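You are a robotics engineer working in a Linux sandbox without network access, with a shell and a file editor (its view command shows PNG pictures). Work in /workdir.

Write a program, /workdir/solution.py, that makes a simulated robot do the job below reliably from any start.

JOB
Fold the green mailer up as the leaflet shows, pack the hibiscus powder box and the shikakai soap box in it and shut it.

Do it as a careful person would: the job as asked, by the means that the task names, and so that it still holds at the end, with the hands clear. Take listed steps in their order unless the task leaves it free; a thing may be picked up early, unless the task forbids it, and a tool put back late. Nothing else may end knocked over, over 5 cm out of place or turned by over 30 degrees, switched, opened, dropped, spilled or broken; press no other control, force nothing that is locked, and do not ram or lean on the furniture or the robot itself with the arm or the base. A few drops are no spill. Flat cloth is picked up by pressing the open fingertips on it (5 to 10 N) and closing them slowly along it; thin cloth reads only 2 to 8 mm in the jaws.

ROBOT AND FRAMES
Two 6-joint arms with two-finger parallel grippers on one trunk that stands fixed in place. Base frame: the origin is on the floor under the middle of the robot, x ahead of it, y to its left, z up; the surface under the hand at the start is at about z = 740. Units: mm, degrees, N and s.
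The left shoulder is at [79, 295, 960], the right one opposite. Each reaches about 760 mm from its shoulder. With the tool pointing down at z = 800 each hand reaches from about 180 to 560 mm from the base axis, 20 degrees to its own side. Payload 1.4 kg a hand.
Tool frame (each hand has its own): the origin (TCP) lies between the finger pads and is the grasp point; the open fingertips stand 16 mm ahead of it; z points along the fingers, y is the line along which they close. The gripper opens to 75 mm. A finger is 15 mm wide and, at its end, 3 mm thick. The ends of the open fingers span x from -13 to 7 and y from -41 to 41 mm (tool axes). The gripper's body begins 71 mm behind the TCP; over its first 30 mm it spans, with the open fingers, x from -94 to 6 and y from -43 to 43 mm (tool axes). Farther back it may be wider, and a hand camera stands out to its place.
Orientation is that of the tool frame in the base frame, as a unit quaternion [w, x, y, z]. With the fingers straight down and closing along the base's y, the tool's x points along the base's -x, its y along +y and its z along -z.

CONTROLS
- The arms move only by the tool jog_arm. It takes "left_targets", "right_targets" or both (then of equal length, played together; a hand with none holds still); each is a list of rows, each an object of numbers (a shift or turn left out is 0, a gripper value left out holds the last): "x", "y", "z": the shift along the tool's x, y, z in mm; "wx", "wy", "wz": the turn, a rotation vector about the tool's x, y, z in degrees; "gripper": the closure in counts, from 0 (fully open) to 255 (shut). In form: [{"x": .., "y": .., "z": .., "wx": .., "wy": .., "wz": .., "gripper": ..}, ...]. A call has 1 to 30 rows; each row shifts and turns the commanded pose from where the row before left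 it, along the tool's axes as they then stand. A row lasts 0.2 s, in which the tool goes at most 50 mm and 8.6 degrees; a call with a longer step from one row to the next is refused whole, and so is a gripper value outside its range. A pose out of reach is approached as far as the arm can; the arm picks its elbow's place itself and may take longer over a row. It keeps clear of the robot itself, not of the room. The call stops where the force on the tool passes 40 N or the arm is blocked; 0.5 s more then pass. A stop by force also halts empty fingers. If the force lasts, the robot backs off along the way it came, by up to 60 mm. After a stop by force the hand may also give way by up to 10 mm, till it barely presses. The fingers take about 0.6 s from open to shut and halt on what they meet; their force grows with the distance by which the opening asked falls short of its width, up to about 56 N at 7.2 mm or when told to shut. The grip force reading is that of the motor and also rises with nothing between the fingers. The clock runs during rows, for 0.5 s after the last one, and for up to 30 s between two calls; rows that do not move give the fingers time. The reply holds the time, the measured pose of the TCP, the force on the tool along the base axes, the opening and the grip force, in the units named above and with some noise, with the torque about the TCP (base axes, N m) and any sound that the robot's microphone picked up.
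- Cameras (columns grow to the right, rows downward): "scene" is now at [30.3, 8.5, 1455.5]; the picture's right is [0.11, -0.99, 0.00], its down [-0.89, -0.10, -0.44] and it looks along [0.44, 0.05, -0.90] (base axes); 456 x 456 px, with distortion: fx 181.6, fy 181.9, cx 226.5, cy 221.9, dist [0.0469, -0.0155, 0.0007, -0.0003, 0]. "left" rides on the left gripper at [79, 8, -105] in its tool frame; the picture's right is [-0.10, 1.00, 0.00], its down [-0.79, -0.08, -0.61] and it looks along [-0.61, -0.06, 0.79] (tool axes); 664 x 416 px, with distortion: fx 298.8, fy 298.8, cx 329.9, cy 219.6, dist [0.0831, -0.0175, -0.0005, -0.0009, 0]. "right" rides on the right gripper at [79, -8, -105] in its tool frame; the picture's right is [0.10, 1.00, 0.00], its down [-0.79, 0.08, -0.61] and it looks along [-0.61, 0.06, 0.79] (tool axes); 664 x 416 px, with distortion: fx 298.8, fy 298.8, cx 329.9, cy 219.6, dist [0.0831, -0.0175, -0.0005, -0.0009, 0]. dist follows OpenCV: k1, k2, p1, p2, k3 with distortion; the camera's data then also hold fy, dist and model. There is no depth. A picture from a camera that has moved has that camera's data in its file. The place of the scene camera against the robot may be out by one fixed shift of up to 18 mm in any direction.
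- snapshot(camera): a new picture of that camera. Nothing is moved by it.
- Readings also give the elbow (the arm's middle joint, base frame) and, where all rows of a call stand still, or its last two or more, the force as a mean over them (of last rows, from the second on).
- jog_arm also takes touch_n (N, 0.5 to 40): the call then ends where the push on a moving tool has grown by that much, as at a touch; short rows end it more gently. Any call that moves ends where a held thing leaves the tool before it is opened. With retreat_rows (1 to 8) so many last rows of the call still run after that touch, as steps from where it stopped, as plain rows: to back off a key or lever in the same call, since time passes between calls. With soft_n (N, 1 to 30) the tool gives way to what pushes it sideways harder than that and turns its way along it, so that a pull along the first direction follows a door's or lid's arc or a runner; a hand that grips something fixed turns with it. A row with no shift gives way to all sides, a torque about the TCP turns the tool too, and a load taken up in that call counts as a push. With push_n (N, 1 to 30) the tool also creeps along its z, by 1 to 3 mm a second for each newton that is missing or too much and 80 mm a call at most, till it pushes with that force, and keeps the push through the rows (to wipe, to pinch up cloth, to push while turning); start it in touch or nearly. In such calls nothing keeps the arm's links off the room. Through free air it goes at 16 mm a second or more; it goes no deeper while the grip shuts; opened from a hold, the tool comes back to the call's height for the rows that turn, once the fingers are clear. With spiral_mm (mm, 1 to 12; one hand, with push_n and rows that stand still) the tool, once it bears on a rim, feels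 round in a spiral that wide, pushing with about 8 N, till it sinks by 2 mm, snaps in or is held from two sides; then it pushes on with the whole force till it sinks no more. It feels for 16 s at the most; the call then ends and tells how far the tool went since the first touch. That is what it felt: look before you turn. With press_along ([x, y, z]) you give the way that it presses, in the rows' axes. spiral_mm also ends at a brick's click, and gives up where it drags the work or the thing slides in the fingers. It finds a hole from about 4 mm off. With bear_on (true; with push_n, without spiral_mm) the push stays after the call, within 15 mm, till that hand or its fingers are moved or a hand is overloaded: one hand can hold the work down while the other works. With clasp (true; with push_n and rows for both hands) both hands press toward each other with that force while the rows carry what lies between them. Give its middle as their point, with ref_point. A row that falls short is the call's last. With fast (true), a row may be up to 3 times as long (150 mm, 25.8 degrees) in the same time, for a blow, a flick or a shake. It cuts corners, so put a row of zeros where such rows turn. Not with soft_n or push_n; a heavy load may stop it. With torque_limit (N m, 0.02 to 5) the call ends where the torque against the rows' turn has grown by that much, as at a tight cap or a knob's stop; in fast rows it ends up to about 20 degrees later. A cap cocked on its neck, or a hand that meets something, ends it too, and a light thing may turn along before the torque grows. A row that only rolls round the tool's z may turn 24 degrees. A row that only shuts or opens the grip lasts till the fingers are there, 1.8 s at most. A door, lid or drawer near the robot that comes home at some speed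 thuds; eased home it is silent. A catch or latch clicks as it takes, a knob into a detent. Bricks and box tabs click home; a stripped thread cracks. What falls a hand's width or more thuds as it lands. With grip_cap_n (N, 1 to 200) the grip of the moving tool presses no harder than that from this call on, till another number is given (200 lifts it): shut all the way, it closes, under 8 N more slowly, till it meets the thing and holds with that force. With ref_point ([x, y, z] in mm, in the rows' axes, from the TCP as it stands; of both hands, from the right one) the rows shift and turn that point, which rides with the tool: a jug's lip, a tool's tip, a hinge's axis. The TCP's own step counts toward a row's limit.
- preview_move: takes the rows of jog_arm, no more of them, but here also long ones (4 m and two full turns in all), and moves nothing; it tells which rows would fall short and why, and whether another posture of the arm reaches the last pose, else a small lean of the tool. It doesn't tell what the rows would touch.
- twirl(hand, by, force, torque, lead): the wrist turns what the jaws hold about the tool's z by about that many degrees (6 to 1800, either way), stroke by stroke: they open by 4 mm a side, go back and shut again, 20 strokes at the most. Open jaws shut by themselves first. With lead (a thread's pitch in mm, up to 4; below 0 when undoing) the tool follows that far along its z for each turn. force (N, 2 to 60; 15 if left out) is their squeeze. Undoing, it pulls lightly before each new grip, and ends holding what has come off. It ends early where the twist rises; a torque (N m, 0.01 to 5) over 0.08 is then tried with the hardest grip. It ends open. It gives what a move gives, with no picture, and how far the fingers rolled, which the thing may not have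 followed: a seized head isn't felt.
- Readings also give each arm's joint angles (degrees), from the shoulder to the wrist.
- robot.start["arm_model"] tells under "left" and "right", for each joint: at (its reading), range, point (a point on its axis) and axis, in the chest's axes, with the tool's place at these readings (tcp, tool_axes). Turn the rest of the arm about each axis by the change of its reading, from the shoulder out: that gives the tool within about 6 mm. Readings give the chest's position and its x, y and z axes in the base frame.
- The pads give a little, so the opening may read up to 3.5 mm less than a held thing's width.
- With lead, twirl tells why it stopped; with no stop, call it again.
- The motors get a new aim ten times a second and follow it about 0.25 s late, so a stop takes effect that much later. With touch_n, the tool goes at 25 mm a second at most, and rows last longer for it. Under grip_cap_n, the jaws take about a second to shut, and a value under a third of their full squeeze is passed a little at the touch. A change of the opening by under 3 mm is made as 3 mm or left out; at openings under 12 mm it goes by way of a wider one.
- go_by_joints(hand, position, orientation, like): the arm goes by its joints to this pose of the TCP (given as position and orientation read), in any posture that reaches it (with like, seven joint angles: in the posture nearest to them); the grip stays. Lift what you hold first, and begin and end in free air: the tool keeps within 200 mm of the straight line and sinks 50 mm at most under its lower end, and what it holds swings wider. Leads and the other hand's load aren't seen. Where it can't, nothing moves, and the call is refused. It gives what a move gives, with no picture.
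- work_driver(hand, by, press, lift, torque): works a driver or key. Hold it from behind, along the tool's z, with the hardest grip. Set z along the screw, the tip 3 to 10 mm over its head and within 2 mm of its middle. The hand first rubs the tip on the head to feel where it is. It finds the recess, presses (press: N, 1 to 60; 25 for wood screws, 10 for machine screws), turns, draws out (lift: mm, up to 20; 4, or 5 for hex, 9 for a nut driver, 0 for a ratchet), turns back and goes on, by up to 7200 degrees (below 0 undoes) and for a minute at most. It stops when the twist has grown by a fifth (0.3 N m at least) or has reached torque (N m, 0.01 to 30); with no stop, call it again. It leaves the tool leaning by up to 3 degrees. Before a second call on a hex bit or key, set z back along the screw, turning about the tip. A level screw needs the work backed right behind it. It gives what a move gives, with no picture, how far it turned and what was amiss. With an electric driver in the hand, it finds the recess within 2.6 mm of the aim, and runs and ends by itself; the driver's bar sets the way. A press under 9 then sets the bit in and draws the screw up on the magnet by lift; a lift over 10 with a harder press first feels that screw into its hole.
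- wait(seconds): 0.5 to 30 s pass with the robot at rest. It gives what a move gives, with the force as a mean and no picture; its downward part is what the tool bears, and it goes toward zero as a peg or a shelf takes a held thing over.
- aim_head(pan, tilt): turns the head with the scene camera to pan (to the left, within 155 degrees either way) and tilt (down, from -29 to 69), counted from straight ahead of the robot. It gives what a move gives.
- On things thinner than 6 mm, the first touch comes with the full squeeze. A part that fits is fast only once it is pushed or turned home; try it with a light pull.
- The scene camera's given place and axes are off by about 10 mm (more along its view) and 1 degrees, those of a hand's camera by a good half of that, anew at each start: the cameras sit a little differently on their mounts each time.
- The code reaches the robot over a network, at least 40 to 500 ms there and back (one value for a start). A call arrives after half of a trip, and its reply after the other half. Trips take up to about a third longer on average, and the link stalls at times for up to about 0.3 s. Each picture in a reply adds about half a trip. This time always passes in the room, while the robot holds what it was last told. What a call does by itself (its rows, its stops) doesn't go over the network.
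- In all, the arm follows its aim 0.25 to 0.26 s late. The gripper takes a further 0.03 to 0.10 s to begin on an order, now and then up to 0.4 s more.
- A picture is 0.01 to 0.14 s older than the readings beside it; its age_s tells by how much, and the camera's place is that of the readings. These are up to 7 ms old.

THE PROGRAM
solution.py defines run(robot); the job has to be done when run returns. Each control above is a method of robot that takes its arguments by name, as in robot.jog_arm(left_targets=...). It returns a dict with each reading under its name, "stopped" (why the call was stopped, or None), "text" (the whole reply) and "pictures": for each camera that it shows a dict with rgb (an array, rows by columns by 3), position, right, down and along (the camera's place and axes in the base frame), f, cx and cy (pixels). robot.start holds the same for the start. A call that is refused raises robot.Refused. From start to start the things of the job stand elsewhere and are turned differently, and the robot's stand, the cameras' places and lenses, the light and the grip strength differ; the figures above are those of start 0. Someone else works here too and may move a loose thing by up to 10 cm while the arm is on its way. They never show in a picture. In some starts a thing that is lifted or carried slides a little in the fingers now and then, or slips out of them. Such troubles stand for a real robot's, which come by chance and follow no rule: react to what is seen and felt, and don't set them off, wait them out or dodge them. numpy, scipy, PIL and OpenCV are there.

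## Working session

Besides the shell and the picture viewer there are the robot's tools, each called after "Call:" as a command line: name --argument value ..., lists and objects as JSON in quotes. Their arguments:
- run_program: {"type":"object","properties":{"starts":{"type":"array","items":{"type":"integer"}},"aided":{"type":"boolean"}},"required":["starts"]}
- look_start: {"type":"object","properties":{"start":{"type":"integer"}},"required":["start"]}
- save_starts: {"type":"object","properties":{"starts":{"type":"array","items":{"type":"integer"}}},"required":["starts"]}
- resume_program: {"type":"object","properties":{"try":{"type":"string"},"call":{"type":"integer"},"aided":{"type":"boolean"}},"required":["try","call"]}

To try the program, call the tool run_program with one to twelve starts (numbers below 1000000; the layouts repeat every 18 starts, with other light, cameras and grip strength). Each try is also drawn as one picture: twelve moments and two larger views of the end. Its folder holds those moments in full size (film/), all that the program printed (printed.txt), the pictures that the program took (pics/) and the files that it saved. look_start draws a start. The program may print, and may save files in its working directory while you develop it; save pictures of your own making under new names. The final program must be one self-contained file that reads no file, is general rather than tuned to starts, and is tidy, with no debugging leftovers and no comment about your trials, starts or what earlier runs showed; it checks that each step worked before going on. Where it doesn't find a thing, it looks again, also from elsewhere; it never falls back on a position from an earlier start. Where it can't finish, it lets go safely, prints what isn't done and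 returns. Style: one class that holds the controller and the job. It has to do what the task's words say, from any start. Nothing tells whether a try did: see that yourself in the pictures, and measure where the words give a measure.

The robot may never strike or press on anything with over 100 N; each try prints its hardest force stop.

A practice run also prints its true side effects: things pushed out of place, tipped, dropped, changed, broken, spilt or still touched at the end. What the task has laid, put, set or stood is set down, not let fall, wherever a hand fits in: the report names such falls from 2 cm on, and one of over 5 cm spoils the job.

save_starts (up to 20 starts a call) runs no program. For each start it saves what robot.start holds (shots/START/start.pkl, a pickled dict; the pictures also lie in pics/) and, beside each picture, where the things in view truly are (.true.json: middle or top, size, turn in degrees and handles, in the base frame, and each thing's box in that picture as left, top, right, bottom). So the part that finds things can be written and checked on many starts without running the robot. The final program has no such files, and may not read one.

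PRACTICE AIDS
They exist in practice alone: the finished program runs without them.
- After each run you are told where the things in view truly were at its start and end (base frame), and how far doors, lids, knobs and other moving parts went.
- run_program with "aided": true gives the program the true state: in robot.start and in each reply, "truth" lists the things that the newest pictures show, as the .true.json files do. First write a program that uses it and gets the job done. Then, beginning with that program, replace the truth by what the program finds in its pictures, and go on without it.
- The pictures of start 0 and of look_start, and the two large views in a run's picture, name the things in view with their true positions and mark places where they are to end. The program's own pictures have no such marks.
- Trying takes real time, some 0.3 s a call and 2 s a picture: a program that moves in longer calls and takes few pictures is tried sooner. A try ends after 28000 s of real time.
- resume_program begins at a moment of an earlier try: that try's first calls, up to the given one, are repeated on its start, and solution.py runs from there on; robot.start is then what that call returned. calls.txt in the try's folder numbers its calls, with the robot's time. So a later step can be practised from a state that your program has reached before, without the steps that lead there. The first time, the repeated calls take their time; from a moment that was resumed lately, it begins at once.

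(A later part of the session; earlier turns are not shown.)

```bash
            own, card = (balls[:, :rigid] - centre[:, None]) @ yaw, panel_cuboids(panel_frames(moment.angles))
            apart = (norm(balls[:, :BULKY_BALLS, None] - arms[OTHER[moment.hand]][:, None, :BULKY_BALLS])
                     - RADII[:BULKY_BALLS] - RADII[:BULKY_BALLS, None])
            gaps = [self.room_gap(balls, RADII) - 5, (cuboid_gap(balls, TRUNK) - RADII).min(1) - 3,
                    (np.minimum(cuboid_gap(own, card), own[..., 2]) - RADII[:rigid]).min(1),
                    np.minimum(apart[:, :ARM_BALLS].min((1, 2)), apart[..., :ARM_BALLS].min((1, 2))) - 10]
            if moment.place[2] < 6:
                gaps.append(on_map(self.room.support, centre + yaw @ moment.place) - 10)
            least = np.min([least, margin, joint_margin(command) + 5, *np.array(gaps) / 2], 0)
        spare[alive] = np.maximum(least, HOPELESS)
        return spare

    def discomfort(self, script, poses):
        """The cost of doing a script with the mailer at each pose."""
        spare = self.leeway(script, poses)
        alive = spare > HOPELESS
        for moment in [moment for moment in script if moment.tcp is not None][::12]:
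            spare[alive] = np.minimum(spare[alive], self.card_leeway(moment.angles, poses[alive]))
        return np.where(spare > HOPELESS, 40 * (AMPLE - spare) + 60 * np.maximum(3 - spare, 0), 1e4)

    def discomfort_fields(self, scripts):
        return np.array([self.discomfort(script, POSES.reshape(-1, 3)).reshape(POSES.shape[:3])
                         for script in scripts])

    def tolls(self):
        """The cost of taking the mailer, as it is now, one step through each of POSES."""
        toll = 4 + 15 * np.maximum(6 - self.card_leeway(self.angles, POSES), 0)
        card = depth_inside(discs(card_samples(self.angles), 20))
        for name in set(self.boxes) - self.packed:
            yaw, centre = on_table(POSES)
            toll += 6 * (on_map(card, turned(np.swapaxes(yaw, -1, -2), on_table(self.boxes[name])[1] - centre)) > -40)
        toll[[0, -1]] = toll[:, [0, -1]] = 1e3
        return toll

    def course(self, cost, toll):
        """The cost still to come from each of POSES, and the cheapest chain of poses from here."""
        steps = np.mgrid[-1:2, -1:2, -1:2].transpose(1, 2, 3, 0)
        to_come = cost
        for _ in range(70):
            to_come = np.minimum(cost, grey_erosion(to_come, structure=-3 * norm(steps), mode='wrap') + toll)
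        cell = np.int32(np.round((self.pose - POSES[0, 0, 0]) / POSE_STEP))
        cells = [np.r_[np.clip(cell[:2], 1, np.array(cost.shape[:2]) - 2), cell[2]]]
        while len(cells) < 80:
            here, around = tuple(cells[-1] % cost.shape), cells[-1] + steps.reshape(-1, 3)
            if to_come[here] >= cost[here]:
                break
            cells.append(around[np.argmin(to_come[tuple((around % cost.shape).T)] + 3 * norm(steps).ravel())])
        return to_come, np.array([self.pose, *POSES[0, 0, 0] + np.array(cells)[1:] * POSE_STEP])

    def zone(self, script, pose, path=()):
        """Map of the distance into where the card or the hands' low parts pass at a box's height."""
        points, radii = [placed(card_samples(self.angles), step) for step in path], []
        moves = [moment for moment in script if moment.tcp is not None]
        points += [placed(card_samples(moment.angles), pose) for moment in moves[::12]]
        radii = [np.full(len(part), 14) for part in points]
        for moment in moves:
            points.append(self.balls(moment.hand, self.postures(moment, pose)[0], moment.opening))
            radii.append(RADII + 8)
        points, radii = np.concatenate(points), np.concatenate(radii)
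        low = points[:, 2] - radii < TABLE + 28
        return depth_inside(discs(points[low], radii[low]))

    def foresee(self, stages):
        """Notes where the stages will probably need room, so that boxes are put out of their way."""
        angles, pose = self.angles, self.pose
        for stage in stages:
            scripts, ends = zip(*(self.rehearse(variant, angles) for variant in stage.variants))
            away = norm(np.concatenate([(POSES - pose)[..., :2], 3 * wrap((POSES - pose)[..., 2:])], -1))
            cost = self.discomfort_fields(scripts) + 0.3 * away
            best = np.unravel_index(np.argmin(cost), cost.shape)
            angles, pose = ends[best[0]], POSES[best[1:]]
            self.later_zones[stage.title] = self.zone(scripts[best[0]], pose)

    def prepare(self, stage):
        """Moves the mailer, and boxes that are in the way, till a stage can be done; says how."""
        scripts = [self.rehearse(variant)[0] for variant in stage.variants]
        fields, toll = self.discomfort_fields(scripts), self.tolls()
        for attempt in range(16):
            to_come, path = self.course(fields.min(0), toll)
            here = [self.discomfort(script, self.pose[None])[0] for script in scripts]
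            if min(here) < at_poses(to_come, path[:1])[0] + 100 + 15 * attempt or len(path) == 1:
                best = np.argmin(here)
                self.require(here[best] < 1e4, 'there is no room to work')
                if not self.clear_boxes(self.zone(scripts[best], self.pose)):
                    return stage.variants[best]
                continue
            best = np.argmin([at_poses(field, path[-1:])[0] for field in fields])
            if self.clear_boxes(self.zone(scripts[best], path[-1], path)):
                toll = self.tolls()
            elif self.angles['front'] > 60 and self.carry(path):
                self.look(stage.variants[best].worker)
            else:
                self.drag(to_come, toll)
        raise Setback('the mailer could not be brought into place')

    # ------------------------------------------------------------------------ moving the mailer

    def front_grip(self, x, tool, height, angle=89, force=0, opening=None):
        """Fingers on either face of the standing front wall."""
        return Way(on_card('front', {'front': angle}, x, -56.5 - height + CARD / 2), spin(X, 90 - angle) @ tool,
                   -force * Z, opening=opening)

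    def take_front(self, hand, x, tool):
        grip = partial(self.front_grip, x, tool, angle=self.angles['front'])
        self.approach(hand, grip(110, opening=32), grip(76))
        self.move(hand, grip(36), step=10)
        self.pinch(hand, self.front_grip(x, tool, 36)._replace(folds={'front': 89}))
        self.holding.add(hand)

    def let_go(self, hand):
        way = self.goal[hand]._replace(force=0 * Z, folds={})
        self.move(hand, way, way, way._replace(opening=30), way, way, way._replace(place=way.place + 78 * Z), step=20)
        self.holding.discard(hand)

    def carry(self, path):
        """Slides the mailer along as much of a path as one grip on its front wall allows."""
        self.flip, options = 1, []
        for hand in SIDE:
            for heading, lean, x in product((0, 180), (0, 20, 38, -20), (28, -28)):
                tool = leaning(lean, heading)
                reach, hold = ([self.moment(hand, self.front_grip(x, tool, height))] for height in (110, 36))
                spare = np.minimum.accumulate(np.minimum(self.leeway(reach, path, BULKY_BALLS),
                                                         self.leeway(hold, path, BULKY_BALLS)))
                steps = np.sum(spare > 2)
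                options.append((steps + 0.2 * spare[steps - 1] - 0.01 * abs(lean), steps, hand, x, tool))
        _, steps, hand, x, tool = max(options, key=lambda option: option[0])
        if steps < 2:
            return False
        self.rest(OTHER[hand])
        self.take_front(hand, x, tool)
        way, rows = self.front_grip(x, tool, 38), []
        for self.pose in np.r_[path[:1], (path[:steps - 2] + path[1:steps - 1] + path[2:steps]) / 3, [path[steps - 1]]]:
            rows += self.rows_to(hand, rows[-1] if rows else self.aim[hand], way, 14, 3.5)
        self.play(hand, rows)
        self.check_card(hand)
        self.let_go(hand)
        return True

    def plan_drag(self, to_come, toll):
        """The fingertip's pulls on the flat card, best first, each judged with the best one after it."""
        pulls = np.concatenate([length * np.stack(cos_sin(np.arange(0, 360, 22.5)), 1)
                                for length in (20, 45, 80, 130, 200)])
        folded = norm(np.array([on_card(list(PANELS)[panel_at(grab)], self.angles, *grab) for grab in GRABS])
                      - np.c_[GRABS, 0 * GRABS[:, 0]]) > 8
        grabs, pulls = np.repeat(GRABS[~folded], len(pulls), 0), np.tile(pulls, (np.sum(~folded), 1))

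        def pulled(poses):
            ends, start = dragged(poses, grabs, pulls)
            tips = np.array([start, start + pulls])
            reach = np.min([norm(tips - base[:2]).max(0) for base in ARM_BASE.values()], 0)
            able = (reach < 540) & np.all((tips[..., 0] > 250) & (on_map(self.room.support, tips) > 25), 0)
            fare = (at_poses(toll, ends) + at_poses(toll, (poses + ends) / 2)) * norm(pulls) / 80
            return ends, np.where(able, 12 + fare, np.inf)

        ends, fare = pulled(self.pose[None])
        able = np.nonzero(np.isfinite(fare))[0]
        further, second_fare = pulled(ends[able, None])
        stopping, going_on = at_poses(to_come, ends[able]), (at_poses(to_come, further) + second_fare).min(1)
        order = able[np.argsort(fare[able] + np.minimum(stopping, going_on) + 0.3 * stopping)]
        return zip(grabs[order], pulls[order], ends[order])

    def finger_pull(self, start, pull, height):
        """A hand and its lean for drawing a fingertip from start (base frame), and the ways of it."""
        self.flip, options = 1, []
        for hand, lean, roll in product(SIDE, (0, 18, 36, 55), (0, 70, -70)):
            out = start + pull / 2 - ARM_BASE[hand][:2]
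            tool = leaning(lean, np.degrees(np.arctan2(out[1], out[0]))) @ spin(Z, roll)
            ways = [Way(*self.from_base(np.r_[at, TABLE + height + up], tool), opening=0)
                    for at, up in ((start, 55), (start, 0), (start + pull, 0), (start + pull, 55))]
            spare = self.leeway([self.moment(hand, way) for way in ways], self.pose[None], BULKY_BALLS)[0]
            options.append((spare - 0.06 * lean - 0.01 * abs(roll), hand, ways))
        merit, hand, ways = max(options, key=lambda option: option[0])
        return (hand, ways) if merit > 1 else None

    def pull(self, hand, ways, force):
        hover, start, end, _ = ways
        self.approach(hand, hover, start._replace(place=start.place + 9 * Z))
        self.move(hand, start._replace(place=start.place - 6 * Z), start._replace(force=-force * Z), step=10)
        self.move(hand, end._replace(force=force * (0.55 * unit(end.place - start.place) - Z)), step=14)
        self.lift_off(hand, 55)
        self.rest(*SIDE)

    def drag(self, to_come, toll):
        """Draws the flat mailer some way with a fingertip."""
        for grab, pull, end in islice(self.plan_drag(to_come, toll), 40):
            plan = self.finger_pull(placed(np.r_[grab, 0][None], self.pose)[0, :2], pull, CARD / 2)
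            if plan:
                if not self.clear_boxes(self.zone([], end, np.linspace(self.pose, end, 8))):
                    self.pull(*plan, 6)
                    self.pose = (self.pose + 3 * end) / 4
                    self.glance()
                return
        raise Setback('the mailer cannot be reached')

    # ------------------------------------------------------------------------- moving the boxes

    def box_way(self, pose, lean, height, opening=None):
        """Fingers across a box at a pose of the base frame."""
        return Way(*self.from_base(np.r_[pose[:2], TABLE + height], leaning(lean, pose[2])), point=PAD_CENTRE,
                   opening=opening)

    def box_leeway(self, hand, name, poses, lean, roughly=False):
        """What the hand has to spare on a box at each pose."""
        spare, tools = np.full(len(poses), AMPLE), leaning(lean, poses[:, 2])
        for height in (11, 75):
            tcps = on_table(poses)[1] + height * Z - tools @ PAD_CENTRE
            q, margin = readings_for(hand, self.errors[hand], tcps, tools)
            spare = np.minimum(spare, margin)
            if not roughly:
                spare = np.minimum(spare, self.clearance(hand, q, FULL_OPENING, name, table=False) / 2 + 3)
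        return spare

    def box_grips(self, name, hands, leans):
        """The ways to take a box, best first: hand, lean and the box's pose as that grip has it."""
        poses = self.boxes[name] + [[0, 0, 0], [0, 0, 180]]
        grips = [(spare - 0.05 * abs(lean), hand, lean, pose) for hand, lean in product(hands, leans)
                 for spare, pose in zip(self.box_leeway(hand, name, poses, lean), poses) if spare > 2.5]
        return [grip[1:] for grip in sorted(grips, key=lambda grip: -grip[0])]

    def has_box(self, hand, name):
        return abs(self.reading[hand + '_opening'] - BOXES[name][1] + 1) < 6

    def pick(self, hand, name, pose, lean):
        """Takes a box after a last look at it; gives the pose that it had."""
        self.fly(hand, self.box_way(pose, lean, 80, FULL_OPENING))
        found = find_box(self.view(hand), name, self.on_the_table)
        if found and found[1] < 2.5:
            change = found[0] - pose
            change[2] = wrap(2 * change[2]) / 2
            self.boxes[name], pose = found[0], pose + change
            self.require(norm(change) < 20, f'the {name} was moved')
        else:
            self.spot_boxes(self.view('scene'))
            self.require(norm(self.boxes[name][:2] - pose[:2]) < 15, f'the {name} was moved')
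        at = partial(self.box_way, pose, lean)
        self.move(hand, at(36))
        self.settle(hand)
        self.move(hand, at(11), step=10)
        self.require(self.reached(hand)[2] < 18, f'the fingers came down on the {name}')
        self.grip(hand, 0, rows=7, cap=18)
        self.require(self.has_box(hand, name), f'the {name} is not in the jaws')
        tool = leaning(lean, pose[2])
        self.load[hand] = (box_corners(name, pose) - on_table(pose)[1] - 11 * Z) @ tool + PAD_CENTRE
        del self.boxes[name]
        self.move(hand, at(60), step=15)
        return pose

    def set_down(self, hand, name, at):
        """Lowers a box from 35 mm and lets go; at gives the way for a height."""
        self.move(hand, at(35), step=12)
        self.settle(hand, 1.5, 2)
        self.require(self.has_box(hand, name), f'the {name} slipped out')
        self.move(hand, at(8), step=6)
        self.move(hand, at(9, BOXES[name][1] + 7), *[at(10)] * 3, at(65), step=15)
        self.load[hand] = None

    def put(self, hand, name, pose, lean):
        at = partial(self.box_way, pose, lean)
        self.fly(hand, at(60))
        self.set_down(hand, name, at)
        self.boxes[name] = pose

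    def transfer(self, name, grip, deliver):
        """Picks a box and delivers it; if that fails with the box in hand, it is put back."""
        self.flip, (hand, lean, pose) = 1, grip
        pose = self.pick(hand, name, pose, lean)
        try:
            deliver()
        except Setback:
            if self.load[hand] is not None and self.has_box(hand, name):
                self.put(hand, name, pose, lean)
            raise

    def parking_places(self, name, zone, packers):
        """Poses for a box outside a zone, and the cost of each."""
        spots = MAP_POINTS[::4, ::4].reshape(-1, 3)
        card = depth_inside(discs(self.card_points(), 14))
        free = (on_map(self.room.support, spots) > 55) & (on_map(self.room.things, spots) > 65) & (
            on_map(card, spots) < -65)
        for other in set(self.boxes) - self.packed - {name}:
            free &= norm(spots[:, :2] - self.boxes[other][:2]) > 115
        poses = np.array([(x, y, yaw) for x, y, _ in spots[free] for yaw in range(-180, 180, 20)])
        cost = 20 * np.maximum(on_map(zone, poses) + 62, 0) + 0.05 * norm(poses[:, :2] - self.boxes[name][:2])
        for later in self.later_zones.values():
            cost += np.clip(on_map(later, poses) + 85, 0, 40)
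        packable = np.max([self.box_leeway(hand, name, poses + [0, 0, turn], PACKING_LEAN, roughly=True)
                           for hand in packers or SIDE for turn in (0, 180)], 0)
        return poses, cost + (40 if packers else 6) * np.clip(10 - packable, 0, 14)

    def park(self, name, zone, packers=()):
        """Puts a box out of a zone, where it can be taken for packing (by one of the packers)."""
        self.locate_box(name)
        self.rest(*SIDE)
        poses, cost = self.parking_places(name, zone, packers)
        options = []
        for hand, lean, pose in self.box_grips(name, SIDE, (0, 16, 31, 45, -16))[:5]:
            total = cost + 10 * (AMPLE - self.box_leeway(hand, name, poses, lean, roughly=True))
            best = np.argsort(total)[:150]
            spare = self.box_leeway(hand, name, poses[best], lean)
            total = np.where(spare > 3, cost[best] + 10 * (AMPLE - spare), np.inf)
            options.append((total.min() + 10 * len(options), (hand, lean, pose), poses[best[np.argmin(total)]]))
        total, grip, target = min(options, key=lambda option: option[0], default=(np.inf, None, None))
        if np.isfinite(total):
            self.transfer(name, grip, partial(self.put, grip[0], name, target, grip[1]))
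        else:
            self.draw_box(name)

    def draw_box(self, name):
        """Draws a box that cannot be gripped to a freer place, with a fingertip on its top."""
        start = self.boxes[name][:2]
        ends = start + np.concatenate([length * np.stack(cos_sin(np.arange(0, 360, 20)), 1) for length in (40, 80)])
        card = depth_inside(discs(self.card_points(), 14))
        room = np.min([on_map(self.room.support, ends), on_map(self.room.things, ends), -on_map(card, ends)]
                      + [norm(ends - pose[:2]) - 50 for other, pose in self.boxes.items() if other != name], 0)
        stretch = np.min([abs(norm(ends - base[:2]) - 420) for base in ARM_BASE.values()], 0)
        for end in ends[np.argsort(stretch + 4 * np.maximum(80 - room, 0))[:12]]:
            plan = self.finger_pull(start, end - start, BOXES[name][2] - 1)
            if plan:
                self.pull(*plan, 5)
                self.boxes[name] = np.r_[end, self.boxes[name][2]]
                return
        raise Setback(f'the {name} cannot be reached')

    def clear_boxes(self, zone):
        """Parks a box that lies in a zone, and says whether there was one."""
        for name in sorted(set(self.boxes) - self.packed):
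            if on_map(zone, np.r_[box_corners(name, self.boxes[name]), [on_table(self.boxes[name])[1]]]).max() > -4:
                self.park(name, zone)
                return True
        return False
E
cat > src/f_folding.py <<'E'

    # -------------------------------------------------------------------------------- folding

    def pry(self, name, hinge, out, length, tool, tilts, inset, dwell):
        """Lifts a flat panel a little, so that a finger fits under it.

        One fingertip holds the card down at the hinge, the other catches the panel's edge, and the
        hand tips over the first.
        """
        hand, axis, outer = self.worker, np.cross(out, Z), np.sign(tool[:, 1] @ out)
        opening, hinge = min(FULL_OPENING, length + 3 + inset), np.r_[hinge, 0]

        def beyond(height):
            return Way(hinge + out * (length + 3) + height * Z, spin(axis, -3.5) @ tool,
                       point=low_corner(tool, outer * opening / 2), opening=opening)

        self.approach(hand, beyond(50), beyond(7))
        self.move(hand, beyond(-5), Way(hinge + out * (length + 3 - opening / 2) + CARD / 2 * Z,
                                        spin(axis, -2.5) @ tool, -16 * Z, low_corner(tool)), step=6)
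        self.grip(hand, opening - 30, rows=5, cap=10)
        width = self.opening(hand, length + 1.5)
        pivot, point = hinge + out * (length + 1.5 - width) + CARD * Z, low_corner(tool, -outer * width / 2)
        for tilt in tilts:
            tipped = spin(axis, tilt - 2.5)
            self.move(hand, Way(pivot, tipped @ tool, -16 * Z, point, folds={name: tilt}), turn=2)
            if self.reading[hand + '_gripper_force'] < 2.5 and self.script is None:
                break
        else:
            self.dwell(dwell)
        self.grip(hand, FULL_OPENING, rows=2)
        self.move(hand, Way(pivot + tipped @ (8 * Z + 3 * out), tipped @ tool, point=point, folds={name: 10}),
                  Way(pivot + tipped @ (25 * Z + 8 * out) + 20 * Z, tipped @ tool, point=point))
        self.look(hand)

    def take_edge(self, name, hinge, out, length, tool, rise):
        """Pinches a panel that has risen by some degrees, with a tool that would stand upright at 90.

        A low one is first scooped up to 25 degrees. Gives its angle and the pinch's distance from the hinge.
        """
        hand, axis, hinge = self.worker, np.cross(out, Z), np.r_[hinge, CARD / 2]
        angle, depth = max(rise, 25), min(23, (length * cos_sin(rise)[1] - CARD) / cos_sin(25)[1])
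        raised, tool = spin(axis, angle), spin(axis, angle - 90) @ tool
        point = low_corner(tool, -15 * np.sign(tool[:, 1] @ raised[:, 2]))
        if rise < 20:
            edge = hinge + out * length * cos_sin(rise)[0]
            self.approach(hand, Way(edge + 8 * out + 50 * Z, tool, point=point, opening=30),
                          Way(edge + 8 * out + 6 * Z, tool, point=point))
            self.move(hand, Way(edge + 8 * out, tool, -1.5 * Z, point),
                      Way(edge - out * (depth + 2), tool, -Z - out, point), step=6)
        else:
            clear = hinge + spin(axis, rise) @ (out * (length + 12) - 11 * Z)
            self.approach(hand, Way(clear + 25 * (out + Z), tool, point=point, opening=30), Way(clear, tool, point=point))
        inside = hinge + raised @ out * (length - depth)
        self.move(hand, Way(inside - raised @ Z * CARD / 2, tool, point=point, folds={name: angle}), step=6)
        self.pinch(hand, Way(inside, tool, point=point * [1, 0, 1]))
        return angle, length - depth

    def raise_front(self):
        """Folds the front wall well past upright, so that it springs back to stand."""
        hand, hinge, tool = self.worker, np.array([22, -56.5, CARD / 2]), leaning(30)
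        if self.fold('front') < 6:
            self.look(hand)
            self.pry('front', hinge[:2], -Y, 63, DOWN, (15, 26), 6, 30)
            self.require(self.fold('front') > 6, 'the front wall did not lift')
        start, radius = self.take_edge('front', hinge[:2], -Y, 63, tool, self.fold('front'))

        def turned_to(angle, effort=0.0, opening=None, radius=radius + 3):
            place = hinge - spin(-X, angle) @ Y * radius
            force = -np.interp(angle, [100, 110], [6, 8]) * effort * Z
            return Way(place, spin(-X, angle - 90) @ tool, force, opening=opening, folds={'front': angle},
                       torque=np.cross(hinge - place, force) - 260 * effort * X)

        for angles in np.array_split(np.linspace(start + 7, 147, 13), 3):
            self.move(hand, *[turned_to(angle, 1) for angle in angles], turn=4)
        self.check_card(hand)
        self.dwell(30)
        self.move(hand, *[turned_to(86 + 61 * share, share) for share in (0.75, 0.5, 0.25, 0)])
        self.move(hand, turned_to(86, opening=30), turned_to(86), turned_to(86), turned_to(86, radius=115))

    def raise_back(self):
        """Swings the lid, and with it the back wall, up by a wing while the helper holds the blank down."""
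        hand, helper, out = self.worker, self.helper, np.array(cos_sin(-25))
        at, flat = np.array([136, 178]) - 16 * out, self.fold('back') < 30

        def scooping(depth, angle, off, opening=None):
            return astride('wingR', {'wingR': angle}, at + (16 - depth) * out, -25, 27 - angle, off, opening=opening)

        def swung(back, wing, azimuth, force=0, opening=None, away=0):
            way = astride('wingR', {'back': back, 'wingR': wing}, at + away * np.array(cos_sin(azimuth)), azimuth,
                          force=-force * Z, point=TIP / 2, opening=opening)
            return way._replace(tool=astride('wingR', {'back': min(back, 78 + 0.4 * back), 'wingR': wing}, at, azimuth).tool)

        if flat:
            if self.fold('wingR') < 5:
                self.look(hand)
                self.pry('wingR', (82, 186), X, 54, leaning(30, 90), (15, 26), 6, 3)
                self.require(self.fold('wingR') > 5, 'the wing did not lift')
            self.hold_down((-45, -10), leaning(25))
            self.look(hand)
            rise = self.fold('wingR')
            near = scooping(-10, rise, 6, 22)
            self.approach(hand, near._replace(place=near.place + 50 * Z), near)
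            self.move(hand, scooping(9, rise, 7), step=6)
            self.move(hand, scooping(11, 27, 9), scooping(24, 27, 8), step=8)
            self.pinch(hand, scooping(24, 27, 0), cap=10)
            self.move(hand, swung(15, 27, -22), swung(30, 25, -10), swung(45, 22, 3), swung(60, 18, 15),
                      swung(75, 12, 25), swung(90, 5, 28, 1), swung(92, 5, 28, 5), step=14, turn=6)
            self.check_card(hand)
            self.move(helper, *[Way(np.array(place), leaning(25)) for place in ((-45, -10, 12), (-60, -8, 70), (-200, -8, 70))],
                      Way(np.array([-200, 0, 12]), leaning(35)))
            self.press(helper, (-200, 0), leaning(35), 14)
        else:
            self.hold_down((-200, 0), leaning(35))
            folds = self.fold('back'), self.fold('wingR'), 28
            self.approach(hand, swung(*folds, opening=40, away=70), swung(*folds, away=45))
            self.move(hand, swung(*folds), step=10)
            self.pinch(hand, swung(*folds), cap=10)
        self.move(hand, swung(105, 0, 28, 4), swung(120, -5, 26, 4), swung(135, -10, 24, 4), swung(145, -10, 22, 4),
                  swung(156, -10, 22, 4), step=10, turn=6)
        self.check_card(hand)
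        self.dwell(30)
        self.move(hand, swung(145, -10, 22, 3), swung(120, -5, 26, 2), swung(100, 0, 28), swung(86, 0, 28), step=14)
        self.move(hand, *[swung(84, 0, 28, opening=40)] * 2, swung(84, 0, 28, away=70), cap=200)
        self.lift_off(helper, 70)
        self.holding.discard(helper)

    def hold_down(self, at, tool):
        self.approach(self.helper, Way(np.r_[at, 70], tool, opening=0), Way(np.r_[at, 14], tool))
        self.press(self.helper, at, tool, 14)
        self.holding.add(self.helper)

    def hold_front(self, force):
        """The helper pins the mailer to the table by its front wall, leaning out of the worker's way."""
        self.take_front(self.helper, -42, leaning(42))
        height = self.reached(self.helper)[2]
        self.move(self.helper, *[self.front_grip(-42, leaning(42), height, force=f) for f in (force / 2, force)], step=5)
        self.look(self.worker)

    def push_ear(self, wall):
        """Pushes an ear far in from behind with the shut fingers, so that it springs back square."""
        hand, name, back = self.worker, wall + ' earR', wall == 'back'

        def behind(angle, off=7, push=0.0, down=0.0, up=0, wall_angle=None):
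            late = np.clip((angle - 50) / 65, 0, 1)
            folds = {wall: wall_angle or (86 - 6 * late if back else 89), name: angle}
            if back:
                at, tool = (131.9, 78.5 + 5 * late), along_side(33 + 30 * late, 23 + 21 * late)
            else:
                at, tool = (126.9, -96.5), along_side(33, 18 - 8 * late)
            return Way(on_card(name, folds, *at, -off) + up * np.array([0.5, 0, 1.2]), tool,
                       push * panel_frames(folds)[name][0][:, 2] - back * down * Z, opening=0, folds={name: angle})

        first = behind(0, 22, wall_angle=self.fold(wall))._replace(folds={})
        self.approach(hand, first._replace(place=first.place + [22, 0, 54]), first)
        self.move(hand, behind(0), behind(15, push=1.5), behind(30, push=1.5), step=8)
        self.move(hand, *[behind(angle, push=1.5, down=angle / 120) for angle in (45, 60, 75, 90)], step=8, turn=4)
        self.move(hand, *[behind(angle, 5, 1.5, 1) for angle in (105, 120, 135, 150)], step=6, turn=4)
        self.dwell(20)
        self.move(hand, behind(130, push=1, down=1), behind(110, push=0.6, down=1), behind(90, push=0.3), behind(78),
                  behind(75, 16), behind(75, 16, up=50), step=12)
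        self.expect({name: 88})

    def fold_ears(self):
        self.hold_front(15)
        for wall in ('back', 'front'):
            if self.fold(wall + ' earR') < EAR_IN:
                self.push_ear(wall)
        self.let_go(self.helper)

    def nudge_back(self):
        """Pushes the lid forward and lets it come back slowly, which leaves the back wall more upright."""
        def behind(angle, off=8, x=105, up=0):
            return Way(on_card('back', {'back': angle}, x, 186, -off) + up * Z, along_side(30, 10), opening=0)

        hand, start = self.worker, self.fold('back')
        self.fly(hand, behind(start, 30, 190, 20))
        self.move(hand, behind(start, 30))
        self.move(hand, behind(start), behind(88), behind(99), step=6)
        self.move(hand, behind(90), behind(83), behind(78), step=4)
        self.move(hand, behind(78, 20), behind(78, 20, 190, 20))
        self.expect({'back': 84})

    def crease_side(self):
        """Takes a side by its free edge and folds its outer wall, which then stays half way up."""
        hand, rise = self.worker, self.fold('outerR') + self.fold('topR') + self.fold('innerR')
        _, radius = self.take_edge('innerR', (163.1, -5), X, 62.2, along_side(90, 30), rise)

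        def bent(angles, force=0.0, opening=None, radius=radius):
            tool, folds = along_side(sum(angles), 30), side_angles(*angles)
            return Way(on_card('innerR', folds, 163.1 + radius, -5), tool, force * spin(-Y, sum(angles)) @ Z,
                       low_corner(tool), opening, folds=folds)

        most, rest = np.array([82, 4, 18]), np.array([40, 0, 5])
        self.move(hand, *[bent((outer, 5, 20), 1.5) for outer in (12, 30, 50, 70)], bent(most, 1.5), turn=4, step=12)
        self.check_card(hand)
        self.dwell(5)
        self.move(hand, *[bent(rest + (most - rest) * share, share) for share in (0.75, 0.5, 0.25, 0)], step=15)
        self.move(hand, bent(rest, opening=30), bent(rest), bent(rest), bent(rest, radius=78), step=10)
        self.look(hand)

    def roll_side(self):
        """Pushes a side up and rolls it over the ears with one finger, till the jaws straddle the wall."""
        def pushing(angles, tilt, opening, force=(0, 0), radius=40, off=0):
            tool, folds = along_side(tilt, 28), side_angles(*angles)
            point = low_corner(tool, -np.sign(tool[0, 1]) * (opening / 2 + 1))
            return Way(on_card('innerR', folds, 163.1 + radius, 3, -CARD / 2 - off), tool,
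                       np.array([force[0], 0, force[1]]), point, opening, folds=folds)

        def tucking(top, inner):
            reach = 95.5 - on_card('innerR', side_angles(90, top, inner), 207.1, 0, -CARD / 2)[0]
            return pushing((90, top, inner), 90, reach, (0, -3), 44)

        hand, start = self.worker, (self.fold('outerR'), self.fold('topR'), self.fold('innerR'))
        near = pushing(start, 28, 20, off=22)
        self.approach(hand, near._replace(place=near.place + [25, 0, 40]), near)
        self.move(hand, pushing(start, 28, 20), step=8)
        self.move(hand, pushing(((start[0] + 90) / 2, 5, 18), 45, 40, (-1, 0)), pushing((90, 10, 22), 60, 60, (-2, -1)),
                  pushing((90, 35, 35), 75, 75, (-2, -3)), pushing((90, 55, 45), 88, 75, (-1, -4)), step=10, turn=5)
        self.move(hand, *[tucking(*angles) for angles in ((65, 55), (72, 65), (78, 75)) for _ in range(3)], step=5)

    def seat_side(self):
        """Squeezes the double wall shut and strokes it down till both tabs have clicked."""
        hand, tool = self.worker, along_side(90, 28)

        def on_wall(opening, height=24, force=0):
            return Way(np.array([90.6, 3, height]), tool, -force * Z, low_corner(tool), opening,
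                       folds=side_angles(90, 82, 98))

        for stroke in range(4):
            self.move(hand, *[on_wall(0)] * 8, cap=200)
            self.move(hand, *[on_wall(0)] * 6, cap=14)
            height = self.reached(hand)[2]
            for force in (12, 20, 24, 27, 30):
                self.move(hand, *[on_wall(0, height, force)] * 2, step=3)
                if self.reached(hand)[2] < 10:
                    break
            height = self.reached(hand)[2]
            self.move(hand, *[on_wall(0, height)] * 2, step=3)
            if stroke and self.clicks >= 2:
                break
            self.move(hand, *[on_wall(14, height)] * 3, on_wall(14))
        self.move(hand, *[on_wall(26, height)] * 3, on_wall(26, 110), cap=200)

    def fold_side(self):
        self.hold_front(18)
        if self.fold('back') < 83 and not self.locked:
            self.nudge_back()
        if self.fold('outerR') < 20:
            for _ in range(2):
                if self.fold('outerR') + self.fold('topR') + self.fold('innerR') < 6:
                    self.pry('innerR', (163.1, 0), X, 62.2, leaning(26, 90), (15, 25, 33), 0, 3)
            self.require(self.fold('outerR') + self.fold('topR') + self.fold('innerR') > 5, 'the side did not lift')
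            self.crease_side()
            self.require(self.fold('outerR') > 20, 'the side did not stay up')
        self.clicks = 0
        self.roll_side()
        self.seat_side()
        if self.clicks >= 2:
            self.locked.add('R' if self.flip > 0 else 'L')
            self.expect({'back': 89, 'back earR': 90, 'front earR': 90})
        self.let_go(self.helper)

    def pack(self, name, slot):
        """Sets a box into the mailer, coming in over the front wall and under the standing lid."""
        hand = self.worker

        def at(height, opening=None, y=1):
            return Way(np.array([slot, y, CARD + height]), leaning(PACKING_LEAN, 90), point=PAD_CENTRE, opening=opening)

        def deliver():
            self.approach(hand, at(130, y=-70), at(105, y=-15), at(90, y=-4))
            self.set_down(hand, name, at)
            self.move(hand, at(90, y=-4), at(130, y=-70), step=15)

        if self.script is not None:
            return deliver()
        for _ in range(3):
            self.locate_box(name)
            self.rest(self.helper)
            grips = self.box_grips(name, [hand], [PACKING_LEAN])
            if grips:
                self.transfer(name, grips[0], deliver)
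                self.rest(hand)
                return self.spot_boxes(self.view('scene'))
            self.park(name, np.full_like(self.room.things, -100), [hand])
        raise Setback(f'the {name} cannot be gripped')

    def crease_flap(self, name, at, azimuth, most, effort):
        """Pinches a flap of the standing lid and bends it, so that it stays about half way in.

        effort gives the force and the torque for a place of the fingers.
        """
        hand, start, rest = self.worker, self.fold(name), 0.56 * most
        lid = {'back': self.fold('back'), 'lid': self.fold('lid')}

        def bent(angle, share=0.0, away=0, opening=None):
            way = astride(name, {**lid, name: angle}, at + away * np.array(cos_sin(azimuth)), azimuth, opening=opening)
            force, torque = effort(way.place)
            return way._replace(force=share * force, torque=share * torque)

        self.approach(hand, bent(start, away=62, opening=36), bent(start, away=33))
        self.move(hand, bent(start), step=10)
        self.pinch(hand, bent(start))
        self.move(hand, bent(start + 15, 0.8), *[bent(angle, 1) for angle in np.linspace(start + 25, most, 8)], turn=4)
        self.check_card(hand)
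        self.dwell(4)
        self.move(hand, bent((most + rest) / 2, 0.5), bent(rest), bent(rest, opening=36), bent(rest), bent(rest),
                  bent(rest, away=48), turn=5)
        self.look(hand)
        self.require(self.fold(name) > 25, 'a flap did not stay bent')

    def squeeze_flap(self, name, hinge, inward, edge, lean, torque):
        """Folds a half bent flap over with one finger while the other stands behind the lid.

        Stops at 150 degrees and gives the function that makes the ways for further angles.
        """
        hand, start = self.worker, self.fold(name)
        rotation, origin = panel_frames(self.mirrored(self.angles))['lid']
        cos_lean, sin_lean = cos_sin(lean)
        tool = rotation @ pointing(inward * cos_lean - edge * sin_lean,
                                   (edge * cos_lean + inward * sin_lean) * (1 if name == 'tuck' else -1))

        def squeezed(angle, effort=0.0, gap=1, radius=44, away=0, opening=None):
            c, s = cos_sin(angle)
            height, depth = radius * s - CARD / 2 * c, -radius * c - CARD / 2 * s - 6 * sin_lean - away
            opening = opening or height + CARD / 2 + gap
            return Way(rotation @ (hinge + inward * depth + Z * (height - opening / 2)) + origin, tool,
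                       rotation @ (inward * s + Z * max(c, 0)) * effort * torque / radius, opening=opening,
                       folds={name: angle})

        first = min(start, 85)
        self.approach(hand, squeezed(first, gap=10, away=45), squeezed(first, gap=10, away=16))
        self.move(hand, *[squeezed(angle, np.interp(angle, [start, start + 35], [0.1, 0.9]), 10)
                          for angle in np.linspace(first, 90, 5)], step=5)
        self.move(hand, squeezed(102, 1, 8), squeezed(114, 1, 5), squeezed(126, 1), step=4)
        self.move(hand, *[squeezed(138, 1)] * 2, *[squeezed(150, 1, radius=42)] * 2, step=4, cap=20)
        return squeezed

    def fold_wing(self):
        hand = self.worker
        self.hold_front(15)
        if self.fold('wingR') < 35:
            self.crease_flap('wingR', np.array([114, 182]), 35, 102, lambda place: (0 * Z, -190 * Z))
        squeezed = self.squeeze_flap('wingR', np.array([82, 183, 0]), -X, Y, 25, 200)
        self.move(hand, *[squeezed(153, 1, radius=40)] * 4)
        self.dwell(25)
        self.move(hand, *[way for way in (squeezed(150, 0.8, radius=42), squeezed(135, 0.6), squeezed(125, 0.4, 4),
                                          squeezed(116, 0.3, opening=54)) for _ in range(2)], step=6, cap=200)
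        self.move(hand, squeezed(100, opening=54), squeezed(80, opening=54), step=2)
        self.move(hand, squeezed(80, away=45, opening=54))
        self.expect({'wingR': 92})
        self.let_go(self.helper)

    def shut(self):
        """Folds the tuck flap flat, lowers the lid by it, and lets the flap spring in behind the front wall."""
        hand, helper, hinge, push = self.worker, self.helper, np.array([0, 57, 64.4]), 1.2 * Y - 3 * Z
        self.hold_front(15)
        if self.fold('tuck') < 30:
            self.crease_flap('tuck', np.array([57, 264.7]), 45, 76,
                             lambda place: (push, 215 * X + np.cross(([0, 57, 174] - place) * (Y + Z), push)))
        flat = self.squeeze_flap('tuck', np.array([20, 229.3, 0]), -Y, X, 40, 215)(177, radius=40)._replace(opening=0)
        self.move(hand, *[flat] * 8, cap=200)
        self.require(2 < self.opening(hand, 2 * CARD) < 9, 'the tuck flap is not folded flat')
        self.holding.add(hand)
        self.let_go(helper)
        start = self.fold('lid')

        def lowered(angle, effort=0.0, opening=None, away=0, down=0, tuck=172):
            tool = spin(X, angle - start) @ flat.tool
            place = hinge + spin(X, angle - start) @ (flat.place - hinge - down * Y) - away * tool[:, 2]
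            force = -6 * effort * Z
            return Way(place, tool, force, opening=opening, folds={'lid': angle, 'tuck': tuck},
                       torque=230 * effort * X + np.cross((hinge - place) * (Y + Z), force))

        def on_lid(angle, off=1.5, force=0):
            return Way(hinge + spin(X, angle) @ [-45, off, 75], spin(Y, -35) @ spin(X, 10) @ DOWN, -force * Z,
                       opening=0, folds={'lid': angle})

        self.rest(helper)
        self.move(hand, *[lowered(angle, 1) for angle in np.linspace(8, 66, 8)], turn=3)
        self.dwell(20)
        self.approach(helper, on_lid(66, 60), on_lid(66, 14))
        self.move(helper, on_lid(66, 0, 3), step=4)
        self.move(hand, *[lowered(66, 0, 16, 0, 5, 160)] * 3, lowered(66, 0, 26, 0, 10, 145),
                  lowered(66, 0, None, 25, 10, 120), lowered(66, 0, None, 50, 10, 104),
                  lowered(66, 0, None, 55, -30, 98), step=8)
        self.holding.discard(hand)
        self.move(helper, on_lid(75, 0, 3), on_lid(83, 0, 4), on_lid(90, 0, 6), *[on_lid(92, 0, 12)] * 2, step=4)
        self.dwell(30)
        self.move(helper, on_lid(90, 0, 3), on_lid(88), on_lid(80), step=2)
        self.move(helper, on_lid(80, 60))
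        self.expect({'lid': 91})

    # ------------------------------------------------------------------------------- the job

    def stages(self):
        def folded(least, *names):
            return lambda: all(self.angles[name] >= least for name in names)

        def sided(action, flip):
            return Variant(flip, 'right' if flip > 0 else 'left', action)

        sides = (('right', 'R', 1), ('left', 'L', -1))
        return [
            Stage('the front wall is not up', folded(74, 'front'),
                  [Variant(flip, hand, self.raise_front) for flip, hand in product((1, -1), SIDE)]),
            Stage('the back wall is not up', folded(74, 'back'), [sided(self.raise_back, flip) for flip in (1, -1)]),
            *[Stage(f'the {word} ears are not in', folded(EAR_IN, 'back ear' + side, 'front ear' + side),
                    [sided(self.fold_ears, flip)]) for word, side, flip in sides],
            *[Stage(f'the {word} side is not locked', partial(self.locked.__contains__, side),
                    [sided(self.fold_side, flip)]) for word, side, flip in sides],
            *[Stage(f'the {name} is not packed', partial(self.packed.__contains__, name),
                    [Variant(1, hand, partial(self.pack, name, slot)) for hand in SIDE])
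              for name, slot in zip(BOXES, (30, -32))],
            *[Stage(f'the {word} wing is not in', folded(83, 'wing' + side), [sided(self.fold_wing, flip)])
              for word, side, flip in sides],
            Stage('the lid is not shut', folded(86, 'lid'), [sided(self.shut, flip) for flip in (1, -1)])]

    def attempt(self, stage):
        """Tries a stage till a look shows it done; gives the last trouble if it is not."""
        trouble = 'it did not hold'
        for attempt in range(6):
            try:
                if attempt:
                    self.look()
                if stage.done():
                    return None
                if attempt < 5:
                    self.flip, self.worker, action = self.prepare(stage)
                    self.rest(self.helper)
                    action()
            except Setback as setback:
                trouble = str(setback)
                self.recover()
        return trouble

    def do(self):
        stages, trouble = self.stages(), None
        try:
            self.survey()
            self.calibrate()
            self.foresee(stages)
        except Setback as setback:
            trouble = str(setback)
        while stages and not trouble:
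            self.later_zones.pop(stages[0].title)
            trouble = self.attempt(stages[0])
            if not trouble:
                stages.pop(0)
        self.recover()
        if stages:
            print(f'Not finished ({trouble}):', '; '.join(stage.title for stage in stages))
E
python3 - <<'E'
s=open('/workdir/src/a_geometry.py').read()
s=s.replace("from functools import partial\n","from functools import partial\nfrom itertools import islice, product\n"); open('/workdir/src/a_geometry.py','w').write(s)
s=open('/workdir/src/c_control.py').read()
s=s.replace("PACKING_LEAN = 31\n","PACKING_LEAN = 31\nEAR_IN = 81\n"); open('/workdir/src/c_control.py','w').write(s)
s=open('/workdir/src/d_looking.py').read()
a=s.index("    def spot_boxes"); b=s.index("    def survey")
s=s[:a]+'''    def in_mailer(self, point):
        return np.all(abs((point - on_table(self.pose)[1]) @ spin(Z, self.pose[2]))[:2] < [72, 38])

    def spot_boxes(self, scene):
        """Notes where the scene camera shows the boxes that were not yet packed."""
        for name in sorted(set(BOXES) - self.packed):
            found = find_box(scene, name, self.on_the_table)
            if found and len(self.locked) == 2 and self.in_mailer(on_table(found[0])[1]):
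                self.packed.add(name)
            elif found and found[1] < 5:
                self.boxes[name] = found[0]

    def glance(self):
        """A quick look from above at the mailer and the boxes."""
        scene = self.view('scene')
        self.pose = self.roughly(scene).pose
        self.spot_boxes(scene)

    def locate_box(self, name):
        """Measures a box's pose with a hand's camera, searching for it if it is not where it was."""
        views, hand = [], 'left'
        for attempt in range(5):
            if attempt or name not in self.boxes:
                self.rest(*SIDE)
                self.boxes.pop(name, None)
                self.spot_boxes(self.view('scene'))
                self.require(name not in self.packed, f'the {name} already lies in the mailer')
            if name in self.boxes:
                hand = 'left' if self.boxes[name][1] > 0 else 'right'
                points, heights = box_corners(name, self.boxes[name]), (70, 220)
            else:
                hand, heights = OTHER[hand], (200, 320)
                points = MAP_POINTS[::8, ::8][self.room.support[::8, ::8] > 0]
                points = points[norm(points - ARM_BASE[hand]) < 700]
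            views.append(self.close_view(hand, points, views, heights))
            found = find_box(views[-1], name, self.on_the_table)
            if found and found[1] < 2.5:
                self.boxes[name] = found[0]
                return
        raise Setback(f'the {name} cannot be found')

'''+s[b:]
open('/workdir/src/d_looking.py','w').write(s)
s=open('/workdir/dev/devwrap.py').read()
s=s.replace("def locate_box(s,name,hand):","def locate_box(s,name):").replace("locate_box(s,name,hand)","locate_box(s,name)")
open('/workdir/dev/devwrap.py','w').write(s)
E
cat > dev/off.py <<'E'
"""offline job object from a saved state"""
import glob,pickle,time,sys
exec(''.join(open(f).read() for f in sorted(glob.glob('/workdir/src/[a-f]_*.py'))))
np.set_printoptions(precision=1,suppress=True,linewidth=220)
class Fake:
    class Refused(Exception): pass
    def __init__(s):
        s.start={'text':'','stopped':None}
        for h in SIDE:
            c=forward(h,REST[h]); s.start.update({h+'_position':c.tcp,h+'_orientation':np.roll(Rotation.from_matrix(c.tool).as_quat(),1),h+'_opening':0,h+'_gripper_force':0})
def job(path):
    j=MailerJob(Fake()); d=pickle.load(open(path,'rb')); j.__dict__.update({k:d[k] for k in('errors','pose','angles','boxes','locked','packed','scene_camera')}); j.room=Room(*d['room']); return j
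E
cat > /tmp/p1.py <<'E'
exec(open('/workdir/dev/off.py').read())
good=[(394,-131,-15),(390,-20,-90),(415,-10,-90),(415,-10,-90),(415,-10,-90),(415,-70,-90),(415,-70,-90),(415,-70,-90),(420,-40,-90),(415,5,-90),(415,5,-90)]
for path in sys.argv[1:]:
    j=job(path); angles=j.angles; print(path)
    for st,g in zip(j.stages(),good):
        t=time.time(); scripts,ends=zip(*(j.rehearse(v,angles) for v in st.variants)); F=j.discomfort_fields(scripts); o=[]
        for f,sc in zip(F,scripts):
            b=np.unravel_index(np.argmin(f+.01*norm(POSES-g)),f.shape); o.append(f'{POSES[b].astype(int).tolist()} c{f[b]:.0f} n{(f<250).sum()} good:{j.leeway(sc,np.array([g],float))[0]:.0f}')
        print(st.title[4:18],len(scripts[0]),'%.1fs'%(time.time()-t),' | '.join(o)); angles=ends[0]
E
python3 /tmp/p1.py runs/077_start2/state_40.pkl runs/077_start11/state_40.pkl
```

```text
runs/077_start2/state_40.pkl
front wall is  29 12.9s [420, 100, -30] c0 n19 good:-6 | [400, -80, 22] c0 n110 good:-6 | [340, -20, 142] c0 n88 good:-6 | [440, -140, -142] c0 n28 good:-6
back wall is n 40 1.0s [300, 40, -75] c1028 n0 good:-6 | [380, -20, -90] c10000 n0 good:-6
right ears are 30 5.3s [420, -20, -90] c0 n378 good:13
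left ears are  30 4.6s [420, -20, -90] c0 n361 good:13
right side is  55 7.6s [540, 0, -112] c131 n47 good:-6
left side is n 55 7.0s [400, -80, -90] c0 n218 good:9
hibiscus powde 8 10.9s [420, -80, -90] c0 n4524 good:14 | [420, -80, -90] c0 n4713 good:14
shikakai soap  8 11.1s [420, -80, -90] c0 n4477 good:14 | [420, -80, -90] c0 n4775 good:14
right wing is  31 2.8s [420, -40, -97] c0 n383 good:2
left wing is n 31 3.2s [400, 20, -90] c0 n476 good:14
lid is not shu 49 7.5s [420, 20, -120] c0 n144 good:-6 | [420, 0, -60] c0 n143 good:-6
runs/077_start11/state_40.pkl
front wall is  29 13.8s [460, 80, -52] c829 n0 good:-6 | [400, -100, 0] c0 n46 good:2 | [360, -20, 157] c215 n2 good:-6 | [440, -140, -142] c0 n51 good:-6
back wall is n 40 1.1s [380, -20, -90] c10000 n0 good:-6 | [380, -20, -90] c10000 n0 good:-6
right ears are 30 5.7s [420, -20, -90] c0 n298 good:13
left ears are  30 5.0s [420, -40, -90] c0 n381 good:6
right side is  55 7.3s [520, 20, -105] c63 n75 good:8
left side is n 55 7.7s [360, -180, -97] c120 n16 good:-6
hibiscus powde 8 12.7s [420, -80, -90] c0 n2252 good:14 | [420, -80, -90] c0 n4758 good:14
shikakai soap  8 11.2s [420, -80, -90] c0 n2336 good:14 | [420, -80, -90] c0 n4862 good:14
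right wing is  31 3.7s [420, -40, -97] c0 n197 good:8
left wing is n 31 3.6s [420, -40, -90] c0 n219 good:-4
lid is not shu 49 8.2s [460, 0, -120] c13 n57 good:-6 | [420, -60, -67] c31 n54 good:-6
```

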